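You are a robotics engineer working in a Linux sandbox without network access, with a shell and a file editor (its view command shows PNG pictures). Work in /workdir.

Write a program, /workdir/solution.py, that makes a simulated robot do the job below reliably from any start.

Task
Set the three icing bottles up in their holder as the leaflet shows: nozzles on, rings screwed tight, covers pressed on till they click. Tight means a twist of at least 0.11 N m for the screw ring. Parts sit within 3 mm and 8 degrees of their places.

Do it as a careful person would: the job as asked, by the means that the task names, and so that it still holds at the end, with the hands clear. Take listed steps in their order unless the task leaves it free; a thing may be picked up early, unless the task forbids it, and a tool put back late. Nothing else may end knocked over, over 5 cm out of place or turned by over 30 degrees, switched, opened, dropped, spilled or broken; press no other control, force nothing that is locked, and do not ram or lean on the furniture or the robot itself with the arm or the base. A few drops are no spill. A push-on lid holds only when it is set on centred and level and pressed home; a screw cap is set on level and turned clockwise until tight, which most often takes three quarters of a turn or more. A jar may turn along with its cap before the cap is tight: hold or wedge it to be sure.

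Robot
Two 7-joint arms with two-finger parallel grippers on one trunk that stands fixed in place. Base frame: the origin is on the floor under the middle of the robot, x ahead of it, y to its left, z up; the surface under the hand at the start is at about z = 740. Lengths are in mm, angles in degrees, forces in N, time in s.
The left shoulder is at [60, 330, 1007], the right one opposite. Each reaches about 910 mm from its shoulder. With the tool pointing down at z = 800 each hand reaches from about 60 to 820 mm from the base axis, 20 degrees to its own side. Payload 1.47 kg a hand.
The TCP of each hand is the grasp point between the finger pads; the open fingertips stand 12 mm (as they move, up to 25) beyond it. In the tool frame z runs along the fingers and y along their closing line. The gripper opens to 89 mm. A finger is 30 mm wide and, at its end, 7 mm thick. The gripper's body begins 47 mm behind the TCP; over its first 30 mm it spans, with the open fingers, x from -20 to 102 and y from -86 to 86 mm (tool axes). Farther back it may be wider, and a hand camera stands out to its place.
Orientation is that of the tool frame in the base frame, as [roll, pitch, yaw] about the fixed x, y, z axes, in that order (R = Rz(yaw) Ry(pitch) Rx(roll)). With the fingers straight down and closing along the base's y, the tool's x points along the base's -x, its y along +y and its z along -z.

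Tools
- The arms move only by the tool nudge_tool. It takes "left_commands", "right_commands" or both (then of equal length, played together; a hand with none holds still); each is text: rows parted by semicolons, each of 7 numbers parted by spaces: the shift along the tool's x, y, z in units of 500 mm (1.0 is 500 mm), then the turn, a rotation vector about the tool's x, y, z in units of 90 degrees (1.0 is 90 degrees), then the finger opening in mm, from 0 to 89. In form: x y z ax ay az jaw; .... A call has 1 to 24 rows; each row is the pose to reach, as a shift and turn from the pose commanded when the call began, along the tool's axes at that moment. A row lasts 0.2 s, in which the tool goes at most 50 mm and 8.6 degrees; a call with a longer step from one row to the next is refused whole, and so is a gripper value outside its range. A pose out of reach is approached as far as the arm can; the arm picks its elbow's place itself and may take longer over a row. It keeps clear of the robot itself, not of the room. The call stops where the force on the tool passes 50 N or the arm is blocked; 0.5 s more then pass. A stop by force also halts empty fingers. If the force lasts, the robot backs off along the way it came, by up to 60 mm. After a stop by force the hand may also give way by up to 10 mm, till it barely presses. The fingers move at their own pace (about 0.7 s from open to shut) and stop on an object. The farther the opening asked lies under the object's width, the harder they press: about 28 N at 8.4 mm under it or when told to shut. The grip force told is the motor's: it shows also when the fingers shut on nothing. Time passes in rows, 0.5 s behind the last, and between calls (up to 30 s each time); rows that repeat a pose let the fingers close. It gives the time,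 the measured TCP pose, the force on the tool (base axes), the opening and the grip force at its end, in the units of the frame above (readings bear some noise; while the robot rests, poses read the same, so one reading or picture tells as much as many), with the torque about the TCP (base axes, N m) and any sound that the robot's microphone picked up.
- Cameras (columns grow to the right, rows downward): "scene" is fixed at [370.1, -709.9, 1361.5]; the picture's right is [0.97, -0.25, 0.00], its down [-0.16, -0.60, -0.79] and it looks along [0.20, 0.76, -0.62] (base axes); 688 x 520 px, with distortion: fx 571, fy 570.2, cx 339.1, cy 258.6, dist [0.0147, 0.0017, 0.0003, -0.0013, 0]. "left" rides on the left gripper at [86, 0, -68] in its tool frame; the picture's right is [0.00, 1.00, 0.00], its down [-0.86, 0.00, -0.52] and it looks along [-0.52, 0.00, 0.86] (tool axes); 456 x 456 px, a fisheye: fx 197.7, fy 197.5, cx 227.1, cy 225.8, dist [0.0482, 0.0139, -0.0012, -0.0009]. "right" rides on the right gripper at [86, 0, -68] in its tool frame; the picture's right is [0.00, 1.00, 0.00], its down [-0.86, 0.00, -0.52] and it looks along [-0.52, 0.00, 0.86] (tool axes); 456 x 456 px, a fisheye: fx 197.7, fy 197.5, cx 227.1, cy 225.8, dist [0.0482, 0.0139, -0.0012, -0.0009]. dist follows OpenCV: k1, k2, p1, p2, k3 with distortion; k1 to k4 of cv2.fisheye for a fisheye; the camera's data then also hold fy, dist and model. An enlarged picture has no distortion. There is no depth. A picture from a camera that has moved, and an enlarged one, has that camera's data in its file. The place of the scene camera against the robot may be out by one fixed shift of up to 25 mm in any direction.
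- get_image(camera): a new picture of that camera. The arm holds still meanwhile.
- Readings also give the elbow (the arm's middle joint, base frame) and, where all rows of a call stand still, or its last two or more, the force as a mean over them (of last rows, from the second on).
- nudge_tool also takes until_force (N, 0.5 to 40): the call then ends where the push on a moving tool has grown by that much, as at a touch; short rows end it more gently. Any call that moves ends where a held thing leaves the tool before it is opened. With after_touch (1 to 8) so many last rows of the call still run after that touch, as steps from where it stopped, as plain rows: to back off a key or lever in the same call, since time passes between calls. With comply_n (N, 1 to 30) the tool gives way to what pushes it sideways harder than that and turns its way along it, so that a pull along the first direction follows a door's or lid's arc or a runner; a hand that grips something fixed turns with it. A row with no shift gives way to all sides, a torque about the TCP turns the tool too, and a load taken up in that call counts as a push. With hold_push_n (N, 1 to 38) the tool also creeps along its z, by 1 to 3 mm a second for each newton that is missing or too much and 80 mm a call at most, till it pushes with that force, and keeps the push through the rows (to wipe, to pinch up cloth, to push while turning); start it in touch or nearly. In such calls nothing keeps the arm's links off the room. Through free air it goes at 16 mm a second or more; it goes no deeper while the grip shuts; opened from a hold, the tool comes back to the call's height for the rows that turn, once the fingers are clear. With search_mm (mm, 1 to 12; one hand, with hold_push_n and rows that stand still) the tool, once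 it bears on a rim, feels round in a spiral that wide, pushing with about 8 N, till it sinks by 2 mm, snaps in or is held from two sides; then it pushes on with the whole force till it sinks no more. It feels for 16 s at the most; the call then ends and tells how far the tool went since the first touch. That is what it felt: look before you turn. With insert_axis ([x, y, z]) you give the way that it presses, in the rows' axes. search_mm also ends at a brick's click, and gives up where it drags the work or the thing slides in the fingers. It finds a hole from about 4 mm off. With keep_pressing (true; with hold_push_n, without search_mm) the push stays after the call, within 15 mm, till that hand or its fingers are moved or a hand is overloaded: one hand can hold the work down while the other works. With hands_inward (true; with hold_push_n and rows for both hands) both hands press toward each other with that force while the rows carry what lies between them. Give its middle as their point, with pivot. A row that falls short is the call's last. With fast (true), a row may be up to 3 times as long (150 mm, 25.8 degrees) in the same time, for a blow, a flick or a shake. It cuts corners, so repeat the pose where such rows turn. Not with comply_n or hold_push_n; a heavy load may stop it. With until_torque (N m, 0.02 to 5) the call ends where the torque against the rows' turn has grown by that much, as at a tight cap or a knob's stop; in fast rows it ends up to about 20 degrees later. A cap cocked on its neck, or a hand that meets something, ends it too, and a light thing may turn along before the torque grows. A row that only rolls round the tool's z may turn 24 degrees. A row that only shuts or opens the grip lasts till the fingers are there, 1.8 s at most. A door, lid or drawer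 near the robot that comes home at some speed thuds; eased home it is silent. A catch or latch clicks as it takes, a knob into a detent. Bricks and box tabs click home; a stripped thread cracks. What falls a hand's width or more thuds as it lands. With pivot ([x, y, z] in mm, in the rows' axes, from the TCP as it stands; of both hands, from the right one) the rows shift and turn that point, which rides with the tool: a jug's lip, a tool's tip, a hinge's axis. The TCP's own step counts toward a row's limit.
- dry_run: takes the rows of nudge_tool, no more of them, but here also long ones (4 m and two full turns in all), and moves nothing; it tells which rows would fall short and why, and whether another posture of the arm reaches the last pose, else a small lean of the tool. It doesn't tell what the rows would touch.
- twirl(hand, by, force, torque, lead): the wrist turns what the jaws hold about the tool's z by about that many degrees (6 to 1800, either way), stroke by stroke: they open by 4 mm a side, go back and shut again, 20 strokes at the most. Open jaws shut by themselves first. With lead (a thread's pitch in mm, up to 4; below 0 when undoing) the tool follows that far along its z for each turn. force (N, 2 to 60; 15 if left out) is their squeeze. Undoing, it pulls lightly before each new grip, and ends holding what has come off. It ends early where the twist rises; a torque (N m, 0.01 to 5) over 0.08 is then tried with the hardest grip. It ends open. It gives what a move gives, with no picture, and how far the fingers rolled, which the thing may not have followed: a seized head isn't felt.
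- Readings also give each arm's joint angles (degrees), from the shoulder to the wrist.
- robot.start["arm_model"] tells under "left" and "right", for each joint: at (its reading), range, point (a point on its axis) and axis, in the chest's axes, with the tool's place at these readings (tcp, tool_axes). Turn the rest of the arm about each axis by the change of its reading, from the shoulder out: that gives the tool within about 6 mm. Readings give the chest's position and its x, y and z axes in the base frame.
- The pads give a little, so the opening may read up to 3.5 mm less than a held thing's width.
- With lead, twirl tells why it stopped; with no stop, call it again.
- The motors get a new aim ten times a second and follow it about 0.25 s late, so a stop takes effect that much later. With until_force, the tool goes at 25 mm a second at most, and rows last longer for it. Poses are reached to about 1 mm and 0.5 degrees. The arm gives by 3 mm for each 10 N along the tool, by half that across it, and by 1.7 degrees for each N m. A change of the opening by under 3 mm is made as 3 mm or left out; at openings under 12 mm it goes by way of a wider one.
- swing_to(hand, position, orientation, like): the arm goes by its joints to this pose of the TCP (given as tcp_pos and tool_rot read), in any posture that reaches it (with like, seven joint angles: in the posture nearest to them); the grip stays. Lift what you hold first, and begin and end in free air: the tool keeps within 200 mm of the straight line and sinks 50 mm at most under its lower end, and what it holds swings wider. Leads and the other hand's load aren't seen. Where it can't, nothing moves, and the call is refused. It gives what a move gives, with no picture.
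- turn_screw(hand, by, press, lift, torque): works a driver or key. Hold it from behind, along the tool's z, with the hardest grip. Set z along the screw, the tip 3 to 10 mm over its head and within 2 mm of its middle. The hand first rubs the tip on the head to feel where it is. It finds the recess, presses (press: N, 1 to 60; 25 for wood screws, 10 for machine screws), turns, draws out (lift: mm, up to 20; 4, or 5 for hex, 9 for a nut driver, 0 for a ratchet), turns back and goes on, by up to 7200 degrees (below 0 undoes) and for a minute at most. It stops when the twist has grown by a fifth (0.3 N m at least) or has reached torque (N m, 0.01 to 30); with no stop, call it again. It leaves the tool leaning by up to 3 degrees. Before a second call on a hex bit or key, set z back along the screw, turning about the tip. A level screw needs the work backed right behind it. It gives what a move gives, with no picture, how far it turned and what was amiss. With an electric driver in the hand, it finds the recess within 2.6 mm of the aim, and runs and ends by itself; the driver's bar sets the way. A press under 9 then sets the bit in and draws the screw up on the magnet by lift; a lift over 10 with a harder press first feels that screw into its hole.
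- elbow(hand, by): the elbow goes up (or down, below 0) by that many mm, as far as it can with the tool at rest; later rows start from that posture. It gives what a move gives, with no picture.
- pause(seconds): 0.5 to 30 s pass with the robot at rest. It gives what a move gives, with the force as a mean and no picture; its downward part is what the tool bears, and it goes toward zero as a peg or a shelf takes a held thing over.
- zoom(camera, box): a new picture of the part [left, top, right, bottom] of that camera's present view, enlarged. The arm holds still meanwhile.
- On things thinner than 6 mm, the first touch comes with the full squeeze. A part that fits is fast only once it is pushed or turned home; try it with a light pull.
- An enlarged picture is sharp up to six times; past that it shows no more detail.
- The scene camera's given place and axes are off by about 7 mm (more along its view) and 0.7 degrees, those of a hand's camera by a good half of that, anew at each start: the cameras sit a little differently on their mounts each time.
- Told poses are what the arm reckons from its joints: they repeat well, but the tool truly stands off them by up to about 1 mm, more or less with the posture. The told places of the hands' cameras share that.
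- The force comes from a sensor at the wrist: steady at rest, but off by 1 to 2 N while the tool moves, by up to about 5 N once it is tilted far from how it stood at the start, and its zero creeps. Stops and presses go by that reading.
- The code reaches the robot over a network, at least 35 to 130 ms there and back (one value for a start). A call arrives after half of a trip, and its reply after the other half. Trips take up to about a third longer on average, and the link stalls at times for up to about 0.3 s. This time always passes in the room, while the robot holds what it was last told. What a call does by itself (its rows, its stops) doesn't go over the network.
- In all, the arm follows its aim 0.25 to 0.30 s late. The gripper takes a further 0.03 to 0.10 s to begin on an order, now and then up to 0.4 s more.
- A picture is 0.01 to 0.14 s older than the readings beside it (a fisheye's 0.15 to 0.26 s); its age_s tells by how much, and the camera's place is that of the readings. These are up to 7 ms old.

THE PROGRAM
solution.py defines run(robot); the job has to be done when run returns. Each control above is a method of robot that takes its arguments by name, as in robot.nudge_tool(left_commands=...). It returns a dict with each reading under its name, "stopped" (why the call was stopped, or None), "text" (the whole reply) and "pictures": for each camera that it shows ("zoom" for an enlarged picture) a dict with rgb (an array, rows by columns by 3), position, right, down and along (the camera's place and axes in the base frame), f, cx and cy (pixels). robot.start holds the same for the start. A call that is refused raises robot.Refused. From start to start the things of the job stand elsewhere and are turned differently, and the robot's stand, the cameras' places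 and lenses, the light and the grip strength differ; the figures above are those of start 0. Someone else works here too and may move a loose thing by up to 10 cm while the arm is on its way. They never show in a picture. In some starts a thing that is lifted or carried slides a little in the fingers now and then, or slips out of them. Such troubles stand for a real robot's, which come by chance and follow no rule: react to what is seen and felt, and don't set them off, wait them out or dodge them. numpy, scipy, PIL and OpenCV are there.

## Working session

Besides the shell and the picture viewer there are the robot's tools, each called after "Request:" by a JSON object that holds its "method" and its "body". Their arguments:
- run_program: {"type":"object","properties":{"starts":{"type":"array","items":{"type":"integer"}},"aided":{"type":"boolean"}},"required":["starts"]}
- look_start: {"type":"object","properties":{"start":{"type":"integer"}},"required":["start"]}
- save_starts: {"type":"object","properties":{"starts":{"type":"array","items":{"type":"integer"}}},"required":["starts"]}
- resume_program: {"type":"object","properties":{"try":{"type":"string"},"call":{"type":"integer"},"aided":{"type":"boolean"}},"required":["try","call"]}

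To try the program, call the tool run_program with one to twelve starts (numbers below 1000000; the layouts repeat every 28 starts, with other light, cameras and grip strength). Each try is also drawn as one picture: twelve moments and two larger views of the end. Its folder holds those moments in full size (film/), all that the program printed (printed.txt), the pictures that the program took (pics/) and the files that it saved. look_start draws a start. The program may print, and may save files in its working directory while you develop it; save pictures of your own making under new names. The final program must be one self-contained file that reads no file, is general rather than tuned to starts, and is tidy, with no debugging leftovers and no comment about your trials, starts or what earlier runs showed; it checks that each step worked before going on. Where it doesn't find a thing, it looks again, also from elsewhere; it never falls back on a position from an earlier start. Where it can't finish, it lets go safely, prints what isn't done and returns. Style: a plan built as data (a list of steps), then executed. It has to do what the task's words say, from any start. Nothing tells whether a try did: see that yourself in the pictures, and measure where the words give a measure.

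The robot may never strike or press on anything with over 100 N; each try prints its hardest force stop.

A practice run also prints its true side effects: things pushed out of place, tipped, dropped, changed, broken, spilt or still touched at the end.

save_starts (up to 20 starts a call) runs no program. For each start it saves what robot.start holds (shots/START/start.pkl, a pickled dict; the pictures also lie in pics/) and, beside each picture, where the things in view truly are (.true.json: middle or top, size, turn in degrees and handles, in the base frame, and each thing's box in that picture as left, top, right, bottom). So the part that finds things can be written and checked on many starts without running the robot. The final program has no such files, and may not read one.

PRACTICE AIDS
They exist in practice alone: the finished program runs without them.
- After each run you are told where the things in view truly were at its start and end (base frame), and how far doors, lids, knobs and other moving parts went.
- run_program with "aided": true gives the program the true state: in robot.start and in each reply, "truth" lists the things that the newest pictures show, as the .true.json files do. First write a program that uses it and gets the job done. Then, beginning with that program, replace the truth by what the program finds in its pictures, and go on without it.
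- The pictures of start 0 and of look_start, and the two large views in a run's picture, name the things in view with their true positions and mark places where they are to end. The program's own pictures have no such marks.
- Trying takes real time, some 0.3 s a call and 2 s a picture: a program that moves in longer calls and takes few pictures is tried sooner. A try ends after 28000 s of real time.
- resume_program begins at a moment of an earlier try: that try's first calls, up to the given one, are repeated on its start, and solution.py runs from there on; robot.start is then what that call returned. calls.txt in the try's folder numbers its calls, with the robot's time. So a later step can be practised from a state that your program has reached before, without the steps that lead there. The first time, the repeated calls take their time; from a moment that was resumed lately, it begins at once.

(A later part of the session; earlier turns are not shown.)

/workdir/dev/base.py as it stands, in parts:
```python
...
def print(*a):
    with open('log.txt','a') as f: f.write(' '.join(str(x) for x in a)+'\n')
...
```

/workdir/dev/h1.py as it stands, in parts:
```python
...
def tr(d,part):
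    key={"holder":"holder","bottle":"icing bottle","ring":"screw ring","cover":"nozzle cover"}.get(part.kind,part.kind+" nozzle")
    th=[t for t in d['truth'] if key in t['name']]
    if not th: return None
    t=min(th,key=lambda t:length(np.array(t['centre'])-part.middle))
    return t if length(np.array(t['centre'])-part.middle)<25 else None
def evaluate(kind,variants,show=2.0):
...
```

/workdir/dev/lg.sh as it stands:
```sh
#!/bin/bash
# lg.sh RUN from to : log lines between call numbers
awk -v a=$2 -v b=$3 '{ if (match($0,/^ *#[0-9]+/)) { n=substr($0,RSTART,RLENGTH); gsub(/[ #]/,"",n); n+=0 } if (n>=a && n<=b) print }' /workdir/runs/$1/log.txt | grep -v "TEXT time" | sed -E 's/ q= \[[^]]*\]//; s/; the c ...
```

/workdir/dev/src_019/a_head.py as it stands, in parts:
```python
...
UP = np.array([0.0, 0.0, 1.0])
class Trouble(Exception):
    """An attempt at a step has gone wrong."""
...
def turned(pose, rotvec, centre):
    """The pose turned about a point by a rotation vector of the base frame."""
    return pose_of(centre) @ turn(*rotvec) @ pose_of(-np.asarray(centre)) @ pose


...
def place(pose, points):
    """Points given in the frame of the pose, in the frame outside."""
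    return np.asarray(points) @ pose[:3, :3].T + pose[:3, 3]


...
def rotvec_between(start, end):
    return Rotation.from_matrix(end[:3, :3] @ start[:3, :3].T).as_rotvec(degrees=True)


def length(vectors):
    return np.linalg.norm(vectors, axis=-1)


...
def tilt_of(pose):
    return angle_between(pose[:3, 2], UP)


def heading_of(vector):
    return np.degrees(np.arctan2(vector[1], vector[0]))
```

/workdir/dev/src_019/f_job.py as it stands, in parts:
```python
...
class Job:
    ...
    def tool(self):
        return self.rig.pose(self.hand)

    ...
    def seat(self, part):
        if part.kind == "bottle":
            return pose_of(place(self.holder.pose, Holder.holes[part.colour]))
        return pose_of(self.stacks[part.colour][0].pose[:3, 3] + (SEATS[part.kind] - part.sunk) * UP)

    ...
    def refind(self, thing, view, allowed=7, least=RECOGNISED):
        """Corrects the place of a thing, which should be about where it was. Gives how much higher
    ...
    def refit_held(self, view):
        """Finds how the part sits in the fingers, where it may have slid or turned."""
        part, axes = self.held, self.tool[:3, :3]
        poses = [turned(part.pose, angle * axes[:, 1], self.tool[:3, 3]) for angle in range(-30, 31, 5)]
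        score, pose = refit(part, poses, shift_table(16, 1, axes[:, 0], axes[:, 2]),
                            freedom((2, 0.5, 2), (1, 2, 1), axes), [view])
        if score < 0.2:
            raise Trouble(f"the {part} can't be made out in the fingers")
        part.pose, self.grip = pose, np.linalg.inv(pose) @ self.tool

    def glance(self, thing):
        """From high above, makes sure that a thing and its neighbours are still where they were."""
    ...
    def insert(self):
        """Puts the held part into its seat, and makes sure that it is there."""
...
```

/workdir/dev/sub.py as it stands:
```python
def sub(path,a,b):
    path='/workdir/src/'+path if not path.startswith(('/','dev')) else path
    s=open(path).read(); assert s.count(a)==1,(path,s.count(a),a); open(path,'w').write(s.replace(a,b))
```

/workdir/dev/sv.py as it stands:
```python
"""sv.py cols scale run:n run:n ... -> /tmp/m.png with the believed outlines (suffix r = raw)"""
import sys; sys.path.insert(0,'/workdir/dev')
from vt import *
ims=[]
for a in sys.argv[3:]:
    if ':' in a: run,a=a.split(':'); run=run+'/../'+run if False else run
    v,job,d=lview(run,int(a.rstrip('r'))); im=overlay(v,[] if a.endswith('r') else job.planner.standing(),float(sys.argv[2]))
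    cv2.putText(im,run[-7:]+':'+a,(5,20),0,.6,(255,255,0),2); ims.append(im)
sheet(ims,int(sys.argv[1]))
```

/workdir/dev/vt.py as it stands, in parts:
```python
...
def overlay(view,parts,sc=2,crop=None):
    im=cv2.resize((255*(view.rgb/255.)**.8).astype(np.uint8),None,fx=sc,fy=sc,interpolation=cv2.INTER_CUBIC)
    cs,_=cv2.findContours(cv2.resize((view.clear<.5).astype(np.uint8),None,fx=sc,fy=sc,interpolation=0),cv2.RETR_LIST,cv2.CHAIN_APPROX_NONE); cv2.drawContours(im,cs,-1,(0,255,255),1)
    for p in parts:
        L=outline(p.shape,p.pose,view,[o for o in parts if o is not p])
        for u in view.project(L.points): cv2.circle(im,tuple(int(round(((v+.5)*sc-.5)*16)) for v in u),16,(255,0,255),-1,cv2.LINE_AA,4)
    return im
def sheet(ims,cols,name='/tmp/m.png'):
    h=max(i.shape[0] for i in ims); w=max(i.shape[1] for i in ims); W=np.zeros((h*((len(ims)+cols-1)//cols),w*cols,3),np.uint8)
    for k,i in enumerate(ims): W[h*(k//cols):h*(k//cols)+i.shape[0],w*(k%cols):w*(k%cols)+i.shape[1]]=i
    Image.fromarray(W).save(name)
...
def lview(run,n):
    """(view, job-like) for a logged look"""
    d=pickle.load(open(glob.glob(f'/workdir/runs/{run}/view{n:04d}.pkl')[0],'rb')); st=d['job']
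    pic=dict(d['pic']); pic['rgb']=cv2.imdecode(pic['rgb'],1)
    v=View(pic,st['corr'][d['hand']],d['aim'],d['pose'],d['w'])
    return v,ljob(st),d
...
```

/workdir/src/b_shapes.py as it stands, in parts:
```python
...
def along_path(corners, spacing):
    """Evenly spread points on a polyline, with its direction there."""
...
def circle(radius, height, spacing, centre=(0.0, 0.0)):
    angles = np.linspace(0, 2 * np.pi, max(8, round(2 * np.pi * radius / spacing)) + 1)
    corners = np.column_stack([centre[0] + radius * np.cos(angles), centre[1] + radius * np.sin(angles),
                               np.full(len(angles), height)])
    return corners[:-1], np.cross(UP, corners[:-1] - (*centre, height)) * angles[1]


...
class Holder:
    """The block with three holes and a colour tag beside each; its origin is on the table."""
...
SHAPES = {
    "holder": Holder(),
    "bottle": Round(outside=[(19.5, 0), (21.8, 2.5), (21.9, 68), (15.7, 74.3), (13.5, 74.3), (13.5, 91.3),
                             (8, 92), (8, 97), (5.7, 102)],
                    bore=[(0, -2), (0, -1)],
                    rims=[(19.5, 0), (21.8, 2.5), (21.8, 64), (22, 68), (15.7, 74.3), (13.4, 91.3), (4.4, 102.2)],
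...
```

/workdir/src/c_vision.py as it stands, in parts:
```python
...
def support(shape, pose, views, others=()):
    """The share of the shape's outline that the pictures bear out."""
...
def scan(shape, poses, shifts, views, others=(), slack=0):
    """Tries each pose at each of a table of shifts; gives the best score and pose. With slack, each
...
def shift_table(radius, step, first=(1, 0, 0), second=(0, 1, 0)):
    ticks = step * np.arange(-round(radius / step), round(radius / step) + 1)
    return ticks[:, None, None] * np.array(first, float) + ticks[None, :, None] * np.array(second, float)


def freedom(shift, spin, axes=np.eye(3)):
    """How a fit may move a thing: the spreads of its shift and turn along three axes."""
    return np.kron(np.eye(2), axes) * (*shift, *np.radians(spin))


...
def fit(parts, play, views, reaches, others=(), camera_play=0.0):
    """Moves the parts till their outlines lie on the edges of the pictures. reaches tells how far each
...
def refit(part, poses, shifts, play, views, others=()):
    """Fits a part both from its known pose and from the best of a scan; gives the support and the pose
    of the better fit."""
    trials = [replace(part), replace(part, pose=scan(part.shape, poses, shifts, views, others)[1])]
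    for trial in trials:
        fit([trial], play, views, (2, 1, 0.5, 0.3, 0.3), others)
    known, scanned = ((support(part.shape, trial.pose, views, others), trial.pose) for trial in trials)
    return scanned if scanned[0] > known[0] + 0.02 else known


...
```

View /tmp/m.png

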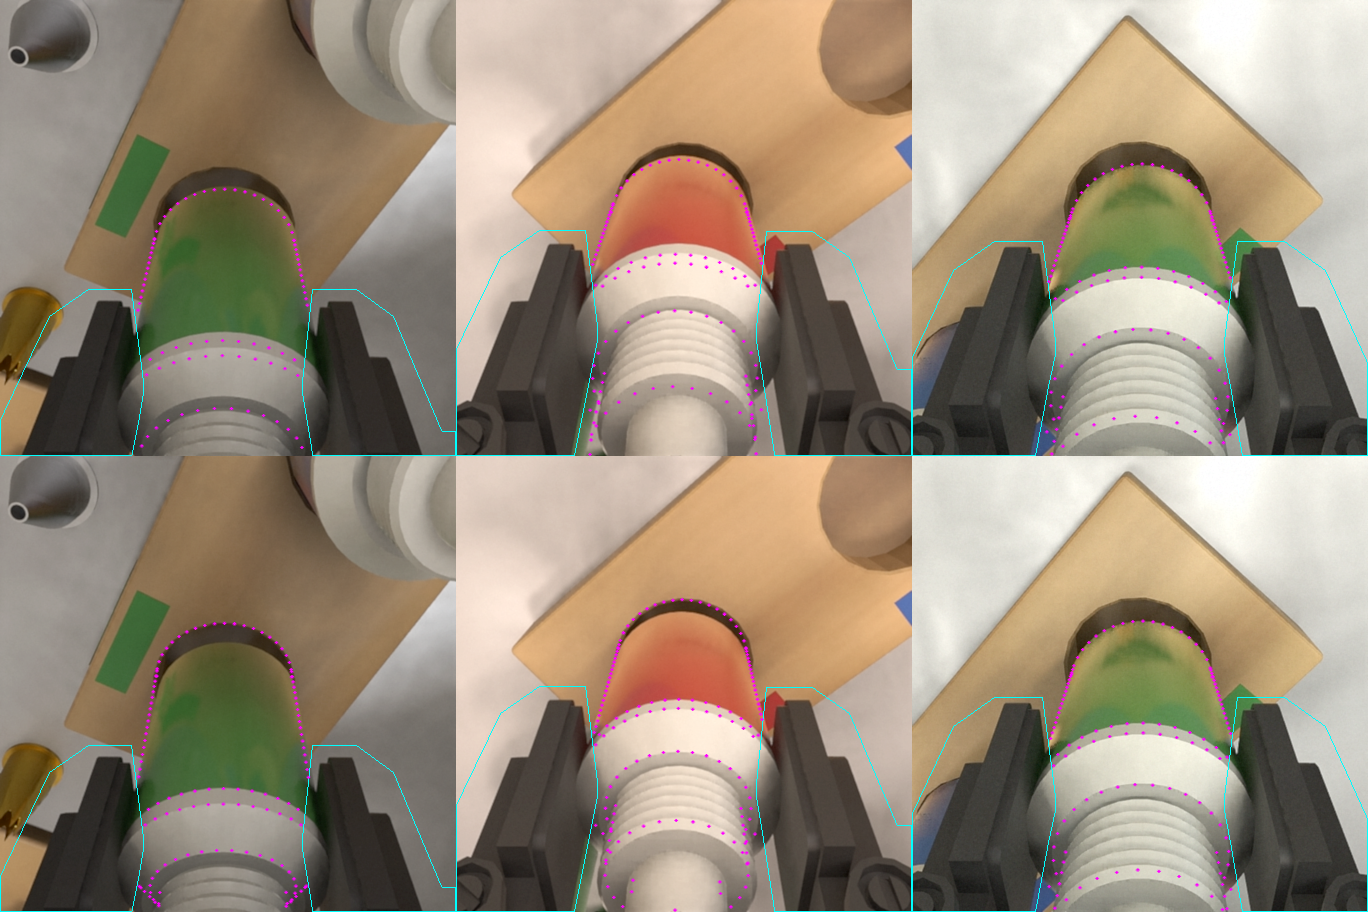

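```bash
cd /workdir && python3 - <<'E'
import sys; sys.path.insert(0,'dev')
from sub import sub
sub('c_vision.py','''    """Fits a part both from its known pose and from the best of a scan; gives the support and the pose
    of the better fit."""
    trials = [replace(part), replace(part, pose=scan(part.shape, poses, shifts, views, others)[1])]
    for trial in trials:
        fit([trial], play, views, (2, 1, 0.5, 0.3, 0.3), others)
    known, scanned = ((support(part.shape, trial.pose, views, others), trial.pose) for trial in trials)
    return scanned if scanned[0] > known[0] + 0.02 else known
''','''    """Fits a part from its known pose and from the best finds of a scan. Gives the support and the pose
    of the best fit; of two as good, that is the nearer."""
    finds = sorted((scan(part.shape, [pose], shifts, views, others) for pose in poses), key=lambda find: -find[0])
    trials = [replace(part)] + [replace(part, pose=pose) for _, pose in finds[:4]]
    for trial in trials:
        fit([trial], play, views, (2, 1, 0.5, 0.3, 0.3), others)
    fits = [(support(part.shape, trial.pose, views, others), trial.pose) for trial in trials]
    return max(fits, key=lambda found: found[0] - 0.005 * length(found[1][:3, 3] - part.pose[:3, 3]))
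''')
sub('f_job.py','''        part, axes = self.held, self.tool[:3, :3]
        poses = [turned(part.pose, angle * axes[:, 1], self.tool[:3, 3]) for angle in range(-30, 31, 5)]
        score, pose = refit(part, poses, shift_table(16, 1, axes[:, 0], axes[:, 2]),
                            freedom((2, 0.5, 2), (1, 2, 1), axes), [view])
        if score < 0.2:
            raise Trouble(f"the {part} can't be made out in the fingers")
        part.pose, self.grip = pose, np.linalg.inv(pose) @ self.tool
''','''        part, axes = self.held, self.tool[:3, :3]
        pinched = place(part.pose, place(self.grip, 10 * UP) * UP)
        poses = [turned(part.pose, angle * axes[:, 1], pinched) for angle in range(-120, 121, 5)]
        score, pose = refit(part, poses, shift_table(16, 1, axes[:, 0], axes[:, 2]),
                            freedom((2, 0.5, 2), (1, 2, 1), axes), [view])
        if score < 0.2:
            raise Trouble(f"the {part} can't be made out in the fingers")
        part.pose, self.grip = pose, np.linalg.inv(pose) @ self.tool
''')
E
cat > /tmp/c3.py <<'E'
import sys; sys.path.insert(0,'/workdir/dev')
from h1 import *
v,job,d=lview('019_start13',363); t=time.time(); job.refit_held(v); print(time.time()-t,job.held.middle,tilt_of(job.held.pose),support(job.held.shape,job.held.pose,[v]))
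for k in ('cover','ring','nozzle','bottle'):
    print(k); evaluate(k,{'new':lambda:0},1.8)
E
time python3 /tmp/c3.py
```

```text
0.20509552955627441 [433.65461064  -7.43052656 762.80960831] 179.63741987411072 0.6622369192095471
cover
new          n=68 rel xy med 0.92 p90 1.79 max 2.30 | z sd 0.85 | tilt err rms 0.86 | sup 0.52 min 0.41 | moved med 1.03 | held xy 1.36 base xy 1.47
     51 along: held 1.03/0.84 base 0.53/1.04 rel 0.50/0.71 across -0.02/0.66
     17 along: held 0.90/0.84 base 1.64/0.82 rel -0.75/0.52 across -0.08/0.56
     18s4:541=2.1 18s5:369=2.3 19s12:548=2.2 19s12:663=2.0 19s15:476=1.9 19s21:382=1.9 19s22:478=1.9
ring
new          n=61 rel xy med 0.61 p90 1.22 max 1.81 | z sd 0.38 | tilt err rms 0.53 | sup 0.53 min 0.47 | moved med 0.74 | held xy 1.07 base xy 1.15
     61 along: held -0.52/0.97 base -0.53/0.99 rel 0.01/0.60 across -0.06/0.58
     18s5:146=1.8 18s7:220=1.8
nozzle
new          n=61 rel xy med 0.81 p90 1.39 max 2.50 | z sd 0.89 | tilt err rms 1.46 | sup 0.44 min 0.35 | moved med 0.79 | held xy 1.22 base xy 1.19
     61 along: held -0.50/1.22 base -0.53/0.97 rel 0.03/0.86 across -0.09/0.51
     18s10:108=2.5 18s5:110=2.3 19s20:130=1.9
bottle
new          n=61 rel xy med 0.67 p90 1.35 max 3.00 | z sd 0.49 | tilt err rms 0.32 | sup 0.58 min 0.52 | moved med 0.82 | held xy 1.10 base xy 1.29
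     61 along: held 0.01/0.90 base -0.21/1.07 rel 0.21/0.55 across 0.09/0.68
     19s20:75=3.0
real	1m4.100s
user	1m4.134s
sys	0m0.249s
```

```bash
cd /workdir && python3 - <<'E'
import sys; sys.path.insert(0,'dev')
from sub import sub
sub('c_vision.py','''    return max(fits, key=lambda found: found[0] - 0.005 * length(found[1][:3, 3] - part.pose[:3, 3]))
''','''    return max(fits, key=lambda found: found[0] - 0.005 * length(found[1][:3, 3] - part.pose[:3, 3])
               - 0.01 * min(length(rotvec_between(part.pose, found[1])), 6))
''')
E
cat > /tmp/c3.py <<'E'
import sys; sys.path.insert(0,'/workdir/dev')
from h1 import *
v,job,d=lview('019_start20',75); a=overlay(v,[job.holder,job.held],1.5); job.refit_held(v); print(job.holder.middle,heading_of(job.holder.pose[:3,0]));job.refind(job.holder,v,14); print(job.holder.middle,heading_of(job.holder.pose[:3,0]),tr(d,job.holder),job.seat(job.held)[:3,3],job.held.pose[:3,3],tr(d,job.held)); sheet([a,overlay(v,[job.holder,job.held],1.5)],2)
for k in ('cover','nozzle','bottle'):
    print(k); evaluate(k,{'new':lambda:0},1.8)
E
time python3 /tmp/c3.py; dev/lg.sh 019_start20 72 80 220
```

```text
[613.94390212 -47.67286104 755.        ] -86.01761716654764
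[616.47541034 -49.701122   755.        ] -86.0921133754279 {'name': 'bottle holder', 'centre': [614.0, -47.0, 755.0], 'size': [255.0, 85.0, 30.0], 'yaw': -86.0, 'tilt': 0, 'foot_top_z': [740.0, 770.0]} [ 622.26838294 -134.50348911  746.        ] [ 618.96082669 -133.60056479  782.67054778] {'name': 'icing bottle', 'centre': [619.0, -132.0, 834.0], 'size': [44.0, 44.0, 102.0], 'yaw': 40.0, 'tilt': 0, 'foot_top_z': [782.0, 885.0]}
cover
new          n=68 rel xy med 0.92 p90 1.79 max 2.30 | z sd 0.84 | tilt err rms 0.60 | sup 0.52 min 0.41 | moved med 1.03 | held xy 1.38 base xy 1.47
     51 along: held 1.07/0.81 base 0.53/1.04 rel 0.54/0.69 across -0.02/0.66
     17 along: held 0.90/0.84 base 1.64/0.82 rel -0.75/0.52 across -0.08/0.56
     18s4:541=2.1 18s5:369=2.3 19s12:548=2.2 19s12:663=2.0 19s15:476=1.9 19s21:382=1.9 19s22:478=1.9
nozzle
new          n=61 rel xy med 0.71 p90 1.31 max 1.92 | z sd 0.71 | tilt err rms 0.53 | sup 0.44 min 0.35 | moved med 0.81 | held xy 1.18 base xy 1.19
     61 along: held -0.59/1.14 base -0.53/0.97 rel -0.05/0.74 across -0.10/0.51
     19s20:130=1.9
bottle
new          n=61 rel xy med 0.67 p90 1.35 max 3.00 | z sd 0.48 | tilt err rms 0.32 | sup 0.58 min 0.52 | moved med 0.82 | held xy 1.10 base xy 1.29
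     61 along: held 0.01/0.89 base -0.21/1.07 rel 0.21/0.55 across 0.10/0.68
     19s20:75=3.0
      #72 105.5 nudge l n=1 d=[3.8,0.0,-17.6] a=[0.0,0.0,-0.0] j=0  p= [736.4,138.6,828.1] [179.9,-11.8,-14.7] F= [0.3,-0.2,-0.4] T= [0.04,0.06,0.0] w= 43.5 28.1  
      #73 108.7 nudge l n=13 d=[-32.0,291.4,-65.0] a=[-6.1,0.3,29.4] j=0  p= [620.5,-131.2,887.1] [-179.8,-12.3,-44.7] F= [0.1,-0.1,-0.9] T= [0.04,-0.01,0.01] w= 43.5 27.4  
      -> arm_clear(green bottle) True
      #74 109.5 nudge l n=1 d=[-8.2,1.5,35.5] a=[-0.2,-0.2,0.0] j=0  p= [618.5,-133.0,853.2] [-179.9,-12.5,-44.8] F= [0.5,0.0,0.0] T= [0.02,0.08,-0.02] w= 43.5 27.9  
    #75 look l r=70 px=0.32 age=0.176
    -> refit_held() sup=0.60 moved=[-0.6,0.3,-0.9] tool=[-0.7,0.3,0.7] turn=[0.1,-0.1,0.0] err=[-0.3,-1.5,-0.3] ttilt=0
    -> refind(wooden holder) like=0.62 moved=[2.5,-2.0,0.0] err=[2.5,-2.7,0.0] ttilt=0
      #76 110.5 nudge l n=1 d=[2.8,-1.9,2.3] a=[-0.2,-0.2,-0.0] j=0  p= [621.0,-133.0,847.5] [179.8,-11.8,-44.7] F= [0.3,0.2,-1.4] T= [-0.01,0.06,-0.02] w= 43.5 27.6  
      #77 112.4 nudge l n=15 d=[-5.7,-0.2,34.5] a=[0.1,0.5,0.1] j=0 {'until_force': 4} p= [620.8,-133.6,836.6] [179.8,-11.8,-44.7] F= [0.1,-0.5,-1.7] T= [0.06,0.02,0.0] w= 43.5 27.5 STOP row 7 (left hand): touch; the c 
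    -> lower(35.0) gap 20.1
    feel_in() 
      #78 131.0 nudge l n=2 d=[-0.0,0.0,0.0] a=[-0.0,0.0,0.0] j=0 {'hold_push_n': 8,'search_mm': 4} p= [622.2,-133.4,815.6] [179.7,-12.7,-43.7] F= [-0.3,-3.8,7.0] T= [0.04,-0.09,-0.07] w= 43.5 27.8  
    release() 
      #79 131.8 nudge l n=1 d=[1.4,0.4,-5.0] a=[-0.0,0.0,-0.0] j=0  p= [620.8,-132.3,815.7] [179.8,-12.4,-44.3] F= [0.4,-2.7,1.4] T= [-0.11,-0.09,-0.01] w= 43.5 28.1  
      #80 132.6 nudge l n=1 d=[2.3,0.1,-1.3] a=[0.0,0.3,-0.6] j=0  p= [621.6,-132.2,815.8] [179.6,-12.4,-43.8] F= [-2.0,-1.4,1.0] T= [-0.02,0.04,0.01] w= 43.5 27.7  
real	0m43.357s
user	0m43.506s
sys	0m0.145s
```

View /tmp/m.png

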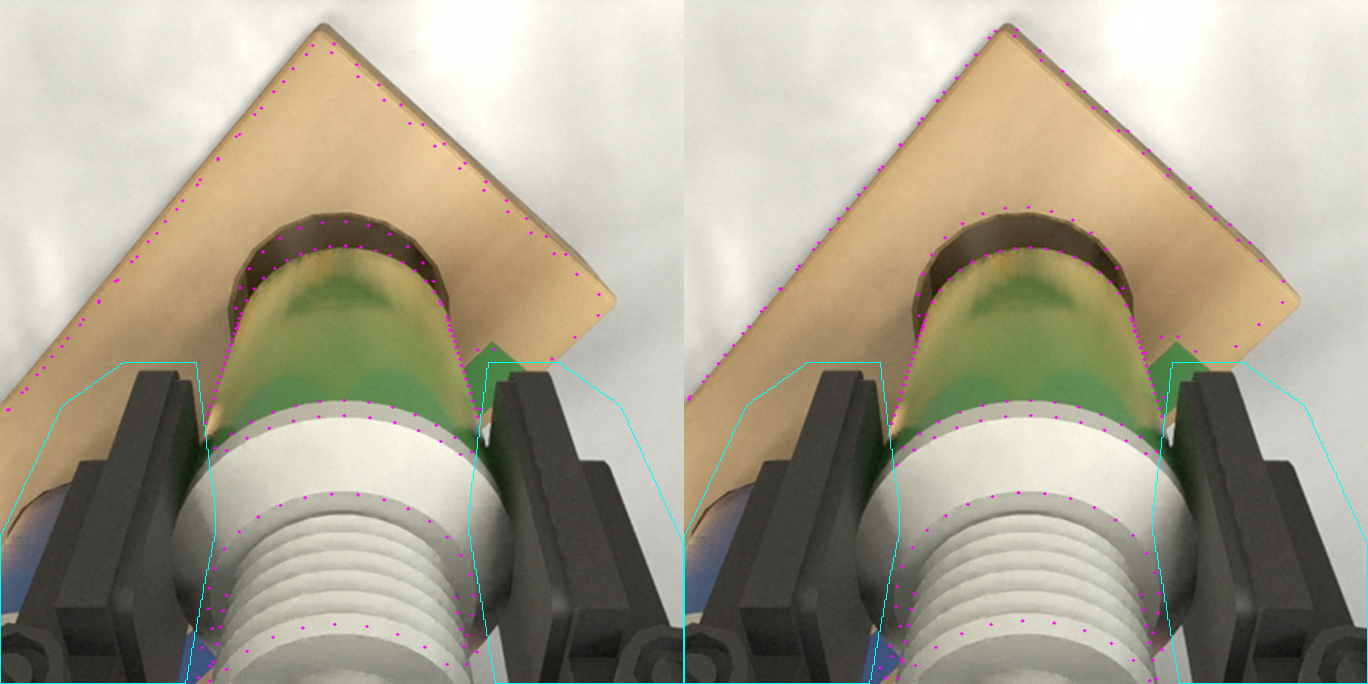

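```bash
cd /workdir && cat > /tmp/c3.py <<'E'
import sys; sys.path.insert(0,'/workdir/dev')
from h1 import *
def var(r,w,bottom=1):
    h=Holder()
    square = np.array([[-1, -1, 0], [1, -1, 0], [1, 1, 0], [-1, 1, 0], [-1, -1, 0]], float)
    lines = [along_path(square * h.half + (0, 0, height), 7.0) for height in (0.8, 29.3)]
    lines[0]=(lines[0][0],lines[0][1]*bottom)
    for hole in h.holes.values():
        lines.append(along_path(square * (18, 5.5, 0) + hole + h.tag, 5.0))
        lines+=[circle(r, 29.4, 5.0, hole[:2])]*w
    h.rims = [np.vstack(v) for v in zip(*lines)]
    def f(): SHAPES['holder']=h
    return f
evaluate('bottle',{'22.8x1':var(22.8,1),'22.8x3':var(22.8,3),'23.2x3':var(23.2,3),'23.2x1':var(23.2,1),'23x2b.4':var(23,2,.4),'23x3b.4':var(23,3,.4)},1.5)
E
time python3 /tmp/c3.py
```

```text
22.8x1       n=61 rel xy med 0.67 p90 1.35 max 3.00 | z sd 0.48 | tilt err rms 0.32 | sup 0.58 min 0.52 | moved med 0.82 | held xy 1.10 base xy 1.29
     61 along: held 0.01/0.89 base -0.21/1.07 rel 0.21/0.55 across 0.10/0.68
     19s12:38=1.5 19s16:75=1.8 19s20:57=1.5 19s20:75=3.0
22.8x3       n=61 rel xy med 0.66 p90 1.29 max 2.99 | z sd 0.48 | tilt err rms 0.32 | sup 0.58 min 0.52 | moved med 0.82 | held xy 1.10 base xy 1.27
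     61 along: held 0.01/0.89 base -0.25/1.05 rel 0.26/0.54 across 0.08/0.67
     19s12:38=1.6 19s16:75=1.6 19s20:75=3.0
23.2x3       n=61 rel xy med 0.63 p90 1.48 max 3.20 | z sd 0.48 | tilt err rms 0.32 | sup 0.58 min 0.52 | moved med 0.82 | held xy 1.10 base xy 1.30
     61 along: held 0.00/0.89 base -0.20/1.13 rel 0.21/0.67 across 0.04/0.69
     18s10:73=3.2 19s12:38=1.9 19s16:75=1.9 19s20:75=3.0 19s22:75=1.6
23.2x1       n=61 rel xy med 0.67 p90 1.38 max 3.01 | z sd 0.48 | tilt err rms 0.32 | sup 0.58 min 0.52 | moved med 0.82 | held xy 1.10 base xy 1.30
     61 along: held 0.00/0.89 base -0.16/1.10 rel 0.17/0.58 across 0.08/0.68
     19s12:38=1.6 19s12:111=1.5 19s16:75=1.7 19s20:57=1.6 19s20:75=3.0 19s22:75=1.5
23x2b.4      n=61 rel xy med 0.68 p90 1.25 max 3.52 | z sd 0.48 | tilt err rms 0.32 | sup 0.58 min 0.52 | moved med 0.82 | held xy 1.10 base xy 1.33
     61 along: held 0.01/0.89 base -0.27/1.15 rel 0.27/0.66 across 0.06/0.69
     18s10:73=3.5 19s12:38=1.7 19s16:75=1.9 19s20:75=2.9 19s22:75=1.7
23x3b.4      n=61 rel xy med 0.68 p90 1.26 max 3.54 | z sd 0.48 | tilt err rms 0.32 | sup 0.58 min 0.52 | moved med 0.82 | held xy 1.10 base xy 1.31
     61 along: held 0.00/0.89 base -0.27/1.10 rel 0.28/0.63 across 0.03/0.71
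     18s10:73=3.5 19s12:38=1.7 19s16:75=1.9 19s20:75=2.7
real	1m43.943s
user	1m44.083s
sys	0m0.146s
```

```bash
cd /workdir && dev/lg.sh 019_start12 66 70 200; echo ...; dev/lg.sh 019_start12 117 120 200;  echo ...; dev/lg.sh 019_start12 146 154 200; echo ...; dev/lg.sh 019_start12 416 419 200; echo; dev/lg.sh 019_start14 289 297 200; echo;  dev/lg.sh 019_start17 104 106 200
```

```text
      #66 93.0 nudge r n=15 d=[-14.3,0.1,66.5] a=[-0.1,-0.0,-0.0] j=58 {'until_force': 6} p= [591.8,144.2,809.1] [179.9,-12.4,45.0] F= [-0.2,-0.6,-0.2] T= [0.1,-0.06,-0.01] w= 58.0 0.1  
    -> reach(green bottle) high by -0.5
    #67 94.7 nudge r n=1 d=[0.0,-0.0,0.0] a=[-0.0,0.0,0.0] j=0  p= [591.7,144.2,809.1] [179.9,-12.3,45.0] F= [0.0,-0.4,-0.5] T= [0.06,-0.02,-0.01] w= 43.5 28.0  
    #68 look r r=76 px=0.39 age=0.215
  -> take(green bottle) err=[-0.4,-0.9,-0.0] ttilt=0 tilt=0.2 corr=[0.0,-0.1,-3.7]
  insert() 
    carry(35.0) 
      -> low_way(green bottle) [827,861,861,857,857]
      #69 95.8 nudge r n=1 d=[3.8,0.0,-17.6] a=[0.0,0.0,-0.0] j=0  p= [591.9,143.9,826.4] [179.9,-12.3,45.0] F= [0.2,-0.4,-1.4] T= [0.06,0.02,-0.01] w= 43.5 27.6  
      #70 97.3 nudge r n=13 d=[-80.9,271.7,-48.6] a=[-6.4,-0.2,29.3] j=0  p= [642.0,45.1,862.4] [179.8,-12.4,33.3] F= [0.1,-0.1,0.0] T= [0.01,-0.01,-0.01] w= 0.0 22.1 STOP row 6 (right hand): the held
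      TROUBLE in carry(35.0) the green bottle is not in the fingers as it should be 
    TROUBLE in insert() the green bottle is not in the fingers as it should be 
  TROUBLE in mount(green bottle) the green bottle is not in the fingers as it should be 
== recover() [call 70,t=97]
...
      #117 178.3 swing r to=[796.3,-358.1,946.0] like=[-5,42,0,66,12,53,-78]  p= [796.4,-358.8,945.9] [165.1,-14.9,69.3] F= [0.7,-0.6,-0.9] T= [0.08,0.04,0.03] w= 58.0 0.2  
      #118 look r r=150 px=0.74 age=0.223
      -> refind(round nozzle) like=0.32 moved=[2.2,-1.1,0.0] err=[376.8,-427.4,-9.7] ttilt=0
      #119 179.8 nudge r n=4 d=[-36.8,-33.5,133.8] a=[0.8,1.0,-3.4] j=36  p= [798.7,-358.8,805.1] [164.8,-15.3,73.1] F= [0.1,-0.6,0.3] T= [0.07,-0.01,0.01] w= 35.1 0.0  
      #120 look r r=42 px=0.19 age=0.197
        TROUBLE in refind(round nozzle) the round nozzle is not where it was 0.16
      TROUBLE in reach(round nozzle) the round nozzle is not where it was 
    TROUBLE in take(round nozzle) the round nozzle is not where it was 
  TROUBLE in mount(round nozzle) the round nozzle is not where it was 
== recover() [call 120,t=180]
== survey() [call 120,t=180]
...
  #146 look l r=175 px=0.93 age=0.167
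  -> sits(red bottle) True like=0.46 off=[0.8,0.3,0.0] err=[0.2,-0.4,0.0] ttilt=0
  -> sits(blue bottle) True like=0.49 off=[0.7,0.8,0.0] err=[0.2,0.2,0.0] ttilt=0
  -> sits(green bottle) True like=0.42 off=[0.1,1.4,0.0] err=[-0.5,0.9,0.0] ttilt=0
-> survey() 
      wooden holder ([638.5,-98.6,755.0],0) m=False err=[0.5,0.4,0.0] ttilt=0
      red bottle ([555.2,-85.4,797.0],0) m=True err=[0.2,-0.4,0.0] ttilt=0
      round nozzle ([434.3,81.7,758.0],0) m=False err=[0.3,0.7,0.0] ttilt=0
      red ring ([594.9,-260.9,752.5],0) m=False err=[-0.1,1.1,-0.5] ttilt=0
      red cover ([401.5,-334.9,755.4],96) m=False err=[-0.5,2.1,-0.6] ttilt=96
      blue bottle ([639.2,-97.8,797.0],0) m=True err=[0.2,0.2,0.0] ttilt=0
      star nozzle ([407.0,-35.8,758.5],0) m=False err=[-0.0,1.2,-0.5] ttilt=0
      blue ring ([724.7,69.7,752.5],0) m=False err=[0.7,0.7,-0.5] ttilt=0
      blue cover ([359.7,-203.3,755.4],96) m=False err=[-1.3,0.7,-0.6] ttilt=96
      green bottle ([722.5,-110.1,797.0],0) m=True err=[-0.5,0.9,0.0] ttilt=0
      grass nozzle ([432.2,27.5,756.2],0) m=False err=[0.2,1.5,0.2] ttilt=0
      green ring ([344.9,-17.0,752.5],0) m=False err=[0.9,1.0,-0.5] ttilt=0
      green cover ([597.6,33.8,755.4],96) m=False err=[0.6,0.8,-0.6] ttilt=96
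== mount(round nozzle) [call 146,t=206]
  -> route(round nozzle) right cost=5 lean=0 direct=True
  take(round nozzle) 
    reach(round nozzle) 
      park() 
        #147 213.1 swing l to=[269.7,540.2,1010.0] like=[-45,-36,0,142,0,74,0]  p= [269.5,540.6,1009.7] [179.8,0.2,45.0] F= [-0.3,0.1,0.3] T= [-0.01,-0.01,-0.02] w= 88.7 0.1  
      #148 215.6 swing r to=[434.3,81.7,939.5] like=[48,18,0,99,0,63,-42]  p= [433.7,82.1,939.0] [179.9,0.4,90.2] F= [-0.2,-0.5,0.1] T= [0.06,-0.03,0.0] w= 35.1 0.0  
      #149 look r r=150 px=0.76 age=0.204
      -> refind(round nozzle) like=0.34 moved=[-2.1,0.1,0.0] err=[-1.9,0.8,0.0] ttilt=0
      -> refind(star nozzle) like=0.46 moved=[-1.9,0.7,0.0] err=[-2.0,1.9,-0.5] ttilt=0
      -> refind(grass nozzle) like=0.53 moved=[-2.3,-0.0,0.0] err=[-2.1,1.5,0.2] ttilt=0
      -> refind(green ring) like=0.52 moved=[-2.1,0.8,0.0] err=[-1.2,1.9,-0.5] ttilt=0
      -> refind(green cover) like=0.55 moved=[-2.4,-0.8,0.0] err=[-1.7,0.0,-0.6] ttilt=96
      #150 217.2 nudge r n=4 d=[0.6,-1.8,127.4] a=[0.1,0.4,0.2] j=36  p= [432.3,82.6,812.5] [-179.8,-0.2,90.1] F= [0.2,-0.5,0.1] T= [0.08,0.02,0.0] w= 35.1 0.0  
      #151 look r r=42 px=0.19 age=0.202
      -> refind(round nozzle) like=0.36 moved=[0.8,-0.5,0.0] err=[36.9,16.3,0.0] ttilt=0
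      #152 218.1 nudge r n=1 d=[-1.4,0.6,0.9] a=[-0.2,-0.2,0.1] j=36  p= [432.9,80.2,811.2] [-179.9,-0.2,89.6] F= [0.0,-0.4,0.3] T= [0.05,0.0,0.0] w= 35.1 0.0  
      #153 220.5 nudge r n=9 d=[0.9,0.1,42.7] a=[-0.1,-0.2,-0.4] j=36 {'until_force': 6} p= [432.5,81.7,767.8] [179.9,0.2,90.1] F= [0.1,-0.6,0.1] T= [0.1,0.01,0.0] w= 35.1 0.0  
    -> reach(round nozzle) high by -0.7
    #154 221.7 nudge r n=1 d=[-0.0,0.0,0.0] a=[0.0,0.0,-0.0] j=0  p= [432.7,81.6,768.9] [179.9,0.2,90.1] F= [0.0,-1.1,0.0] T= [0.16,0.01,0.0] w= 0.0 21.5  
    TROUBLE in take(round nozzle) the round nozzle is not in the fingers as it should be 
  TROUBLE in mount(round nozzle) the round nozzle is not in the fingers as it should be 
== recover() [call 154,t=222]
...
    #416 602.8 nudge r n=1 d=[0.0,0.0,0.0] a=[-0.0,-0.0,-0.0] j=0  p= [344.3,-17.8,769.7] [-179.6,-11.9,14.8] F= [0.3,-0.2,-0.5] T= [0.03,0.03,0.02] w= 38.0 27.8  
    #417 look r r=43 px=0.20 age=0.202
  -> take(green ring) err=[-1.0,0.2,-0.5] ttilt=0 tilt=0.1 corr=[-0.1,-0.7,-3.4]
  insert() 
    carry(52.0) 
      -> low_way(green ring) [788,796,871,922,923,923,918]
      #418 603.9 nudge r n=1 d=[3.7,-0.1,-17.6] a=[-0.0,-0.0,-0.0] j=0  p= [343.7,-17.8,787.4] [-179.6,-11.9,14.8] F= [-0.1,-0.5,-0.2] T= [0.06,-0.01,0.02] w= 38.0 27.6  
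      #419 605.8 nudge r n=18 d=[362.7,186.8,-58.6] a=[-0.1,0.0,-0.0] j=0  p= [477.0,-50.4,878.6] [177.8,-13.0,13.5] F= [-0.1,-0.8,-0.3] T= [0.11,0.0,0.04] w= 0.0 22.5 STOP row 7 (right hand): the hel
      TROUBLE in carry(52.0) the green ring is not in the fingers as it should be 
    TROUBLE in insert() the green ring is not in the fingers as it should be 
  TROUBLE in mount(green ring) the green ring is not in the fingers as it should be 
== recover() [call 419,t=606]

  #289 422.2 nudge l n=3 d=[0.2,-0.9,-99.0] a=[0.0,-0.0,0.0] j=34  p= [651.5,52.8,965.5] [-179.3,-0.2,91.0] F= [0.2,0.1,-1.2] T= [-0.01,0.03,0.0] w= 34.3 0.1  
== mount(green ring) [call 289,t=422]
  -> route(green ring) right cost=6 lean=0 direct=True
  take(green ring) 
    reach(green ring) 
      park() 
        #290 426.4 swing l to=[269.9,539.9,1010.0] like=[-45,-36,0,142,0,74,0]  p= [269.4,540.1,1009.6] [180.0,-0.1,45.2] F= [-0.3,0.2,-0.1] T= [-0.02,-0.04,0.0] w= 34.3 0.1  
      #291 429.1 swing r to=[344.2,-50.2,966.5] like=[45,-13,0,131,0,62,0]  p= [344.4,-49.8,966.5] [179.9,0.2,45.1] F= [0.1,0.5,-0.2] T= [-0.07,0.01,0.01] w= 35.1 0.2  
      #292 look r r=150 px=0.75 age=0.158
      -> refind(red cover) like=0.57 moved=[0.7,-1.3,0.0] err=[-0.2,-0.2,-0.6] ttilt=96
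      -> refind(green ring) like=0.48 moved=[-1.0,-0.7,0.0] err=[0.2,-0.9,-0.5] ttilt=0
      #293 430.9 nudge r n=5 d=[-1.1,-0.4,168.0] a=[0.1,0.2,0.1] j=52  p= [343.2,-50.0,799.1] [-179.8,-0.2,45.0] F= [0.2,0.0,0.0] T= [-0.01,0.04,0.02] w= 51.9 0.1  
      #294 look r r=43 px=0.19 age=0.182
      -> refind(green ring) like=0.54 moved=[1.7,2.3,0.0] err=[-35.2,-41.6,-0.5] ttilt=0
      #295 431.8 nudge r n=1 d=[2.2,0.2,0.6] a=[-0.2,-0.2,0.0] j=52  p= [345.0,-49.4,797.9] [179.8,-0.1,45.0] F= [0.4,0.1,0.0] T= [-0.03,0.05,0.01] w= 51.9 0.0  
      #296 433.8 nudge r n=7 d=[0.4,-0.8,30.5] a=[0.2,-0.1,-0.0] j=52 {'until_force': 6} p= [344.7,-48.1,768.0] [179.8,-0.1,45.0] F= [0.0,0.2,-0.2] T= [-0.04,0.0,0.01] w= 51.9 0.1  
    -> reach(green ring) high by 0.6
    #297 435.0 nudge r n=1 d=[0.0,0.0,0.0] a=[-0.0,0.0,-0.0] j=0  p= [344.5,-47.9,767.8] [-179.9,0.2,45.0] F= [0.3,0.5,0.3] T= [-0.08,0.04,0.01] w= 0.0 20.0  
    TROUBLE in take(green ring) the green ring is not in the fingers as it should be 
  TROUBLE in mount(green ring) the green ring is not in the fingers as it should be 
== recover() [call 297,t=435]

    #104 look l r=43 px=0.20 age=0.216
  -> take(star nozzle) err=[0.9,-0.8,-0.5] ttilt=0 tilt=0.0 corr=[-2.7,-2.1,1.9]
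  insert() 
    carry(19.0) 
      -> low_way(star nozzle) [786,786,806,866,894]
      #105 142.1 nudge l n=1 d=[-0.1,0.0,-18.0] a=[0.0,0.0,0.0] j=0  p= [447.7,247.5,787.0] [179.9,0.2,-15.3] F= [0.7,-0.1,0.0] T= [0.02,0.09,0.0] w= 21.2 27.6  
      #106 143.9 nudge l n=13 d=[236.9,99.9,-108.0] a=[0.1,-0.1,45.0] j=0  p= [556.8,161.5,819.8] [-180.0,0.0,-39.3] F= [-0.3,0.4,0.1] T= [-0.06,-0.05,0.01] w= 0.0 21.5 STOP row 8 (left hand): the hel
      TROUBLE in carry(19.0) the star nozzle is not in the fingers as it should be 
    TROUBLE in insert() the star nozzle is not in the fingers as it should be 
  TROUBLE in mount(star nozzle) the star nozzle is not in the fingers as it should be 
== recover() [call 106,t=144]
```

```bash
cd /workdir && dev/lg.sh 019_start12 96 103 200 | grep -v "look\|swing"; python3 dev/sv.py 3 1.0 019_start12:118 120 120r 82 83 94
```

```text
  -> sits(red bottle) True like=0.4 off=[-0.2,-0.1,0.0] err=[-1.1,-0.7,0.0] ttilt=0
  -> sits(blue bottle) True like=0.56 off=[0.7,0.4,0.0] err=[-0.1,1.0,0.0] ttilt=0
  -> sits(green bottle) False like=0.16 off=[0.0,0.0,0.0] err=[83.2,-12.3,0.0] ttilt=0
-> survey() 
      wooden holder ([638.1,-98.4,755.0],0) m=False err=[0.1,0.6,0.0] ttilt=0
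      red bottle ([553.9,-85.7,797.0],0) m=True err=[-1.1,-0.7,0.0] ttilt=0
      round nozzle ([809.6,-345.8,748.3],104) m=False err=[375.6,-426.8,-9.7] ttilt=0
      red ring ([594.8,-260.6,752.5],0) m=False err=[-0.2,1.4,-0.5] ttilt=0
      red cover ([400.0,-335.9,755.4],96) m=False err=[-2.0,1.1,-0.6] ttilt=96
      blue bottle ([638.9,-98.0,797.0],0) m=True err=[-0.1,1.0,0.0] ttilt=0
      star nozzle ([406.3,-37.4,758.5],0) m=False err=[-0.7,-0.4,-0.5] ttilt=0
      blue ring ([724.3,69.9,752.5],0) m=False err=[0.3,0.9,-0.5] ttilt=0
      blue cover ([359.5,-202.9,755.4],96) m=False err=[-1.5,1.1,-0.6] ttilt=96
      green bottle ([657.4,39.8,762.0],90) m=False err=[1.4,0.8,0.0] ttilt=90
      grass nozzle ([431.7,26.9,756.2],0) m=False err=[-0.3,0.9,0.2] ttilt=0
      green ring ([344.4,-17.2,752.5],0) m=False err=[0.4,0.8,-0.5] ttilt=0
      green cover ([597.1,33.6,755.4],96) m=False err=[0.1,0.6,-0.6] ttilt=96
== mount(green bottle) [call 97,t=126]
  -> route(green bottle) right cost=19 lean=23 direct=True
  take(green bottle) 
    reach(green bottle) 
      park() 
      -> refind(blue ring) like=0.55 moved=[-1.0,-0.6,0.0] err=[-0.7,0.3,-0.5] ttilt=0
      -> refind(green bottle) like=0.59 moved=[-4.4,-2.5,0.0] err=[0.1,0.4,0.0] ttilt=90
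      -> refind(grass nozzle) like=0.53 moved=[3.1,0.3,0.0] err=[2.8,1.2,0.2] ttilt=0
      -> refind(green cover) like=0.54 moved=[0.1,0.1,0.0] err=[0.2,0.8,-0.6] ttilt=96
      #101 145.5 nudge r n=4 d=[38.5,34.6,115.8] a=[-1.4,-1.1,-3.9] j=58  p= [660.9,24.1,819.4] [-164.7,17.4,-49.5] F= [-0.4,0.0,-1.2] T= [0.04,-0.09,-0.05] w= 58.0 0.0  
      -> refind(green bottle) like=0.36 moved=[-0.5,-3.0,0.0] err=[-0.5,-2.7,0.0] ttilt=90
      #103 147.2 nudge r n=1 d=[1.2,1.1,-0.4] a=[0.5,0.1,0.1] j=58  p= [660.2,22.5,819.7] [-164.1,17.3,-49.8] F= [0.1,0.0,-0.6] T= [0.02,-0.01,-0.02] w= 58.0 0.0  Traceback (most recent call last):
  File "/workdir/dev/sv.py", line 7, in <module>
    v,job,d=lview(run,int(a.rstrip('r'))); im=overlay(v,[] if a.endswith('r') else job.planner.standing(),float(sys.argv[2]))
            ~~~~~^^^^^^^^^^^^^^^^^^^^^^^^
  File "/workdir/dev/vt.py", line 40, in lview
    d=pickle.load(open(glob.glob(f'/workdir/runs/{run}/view{n:04d}.pkl')[0],'rb')); st=d['job']
                       ~~~~~~~~~~~~~~~~~~~~~~~~~~~~~~~~~~~~~~~~~~~~~~~~~^^^
IndexError: list index out of range
```

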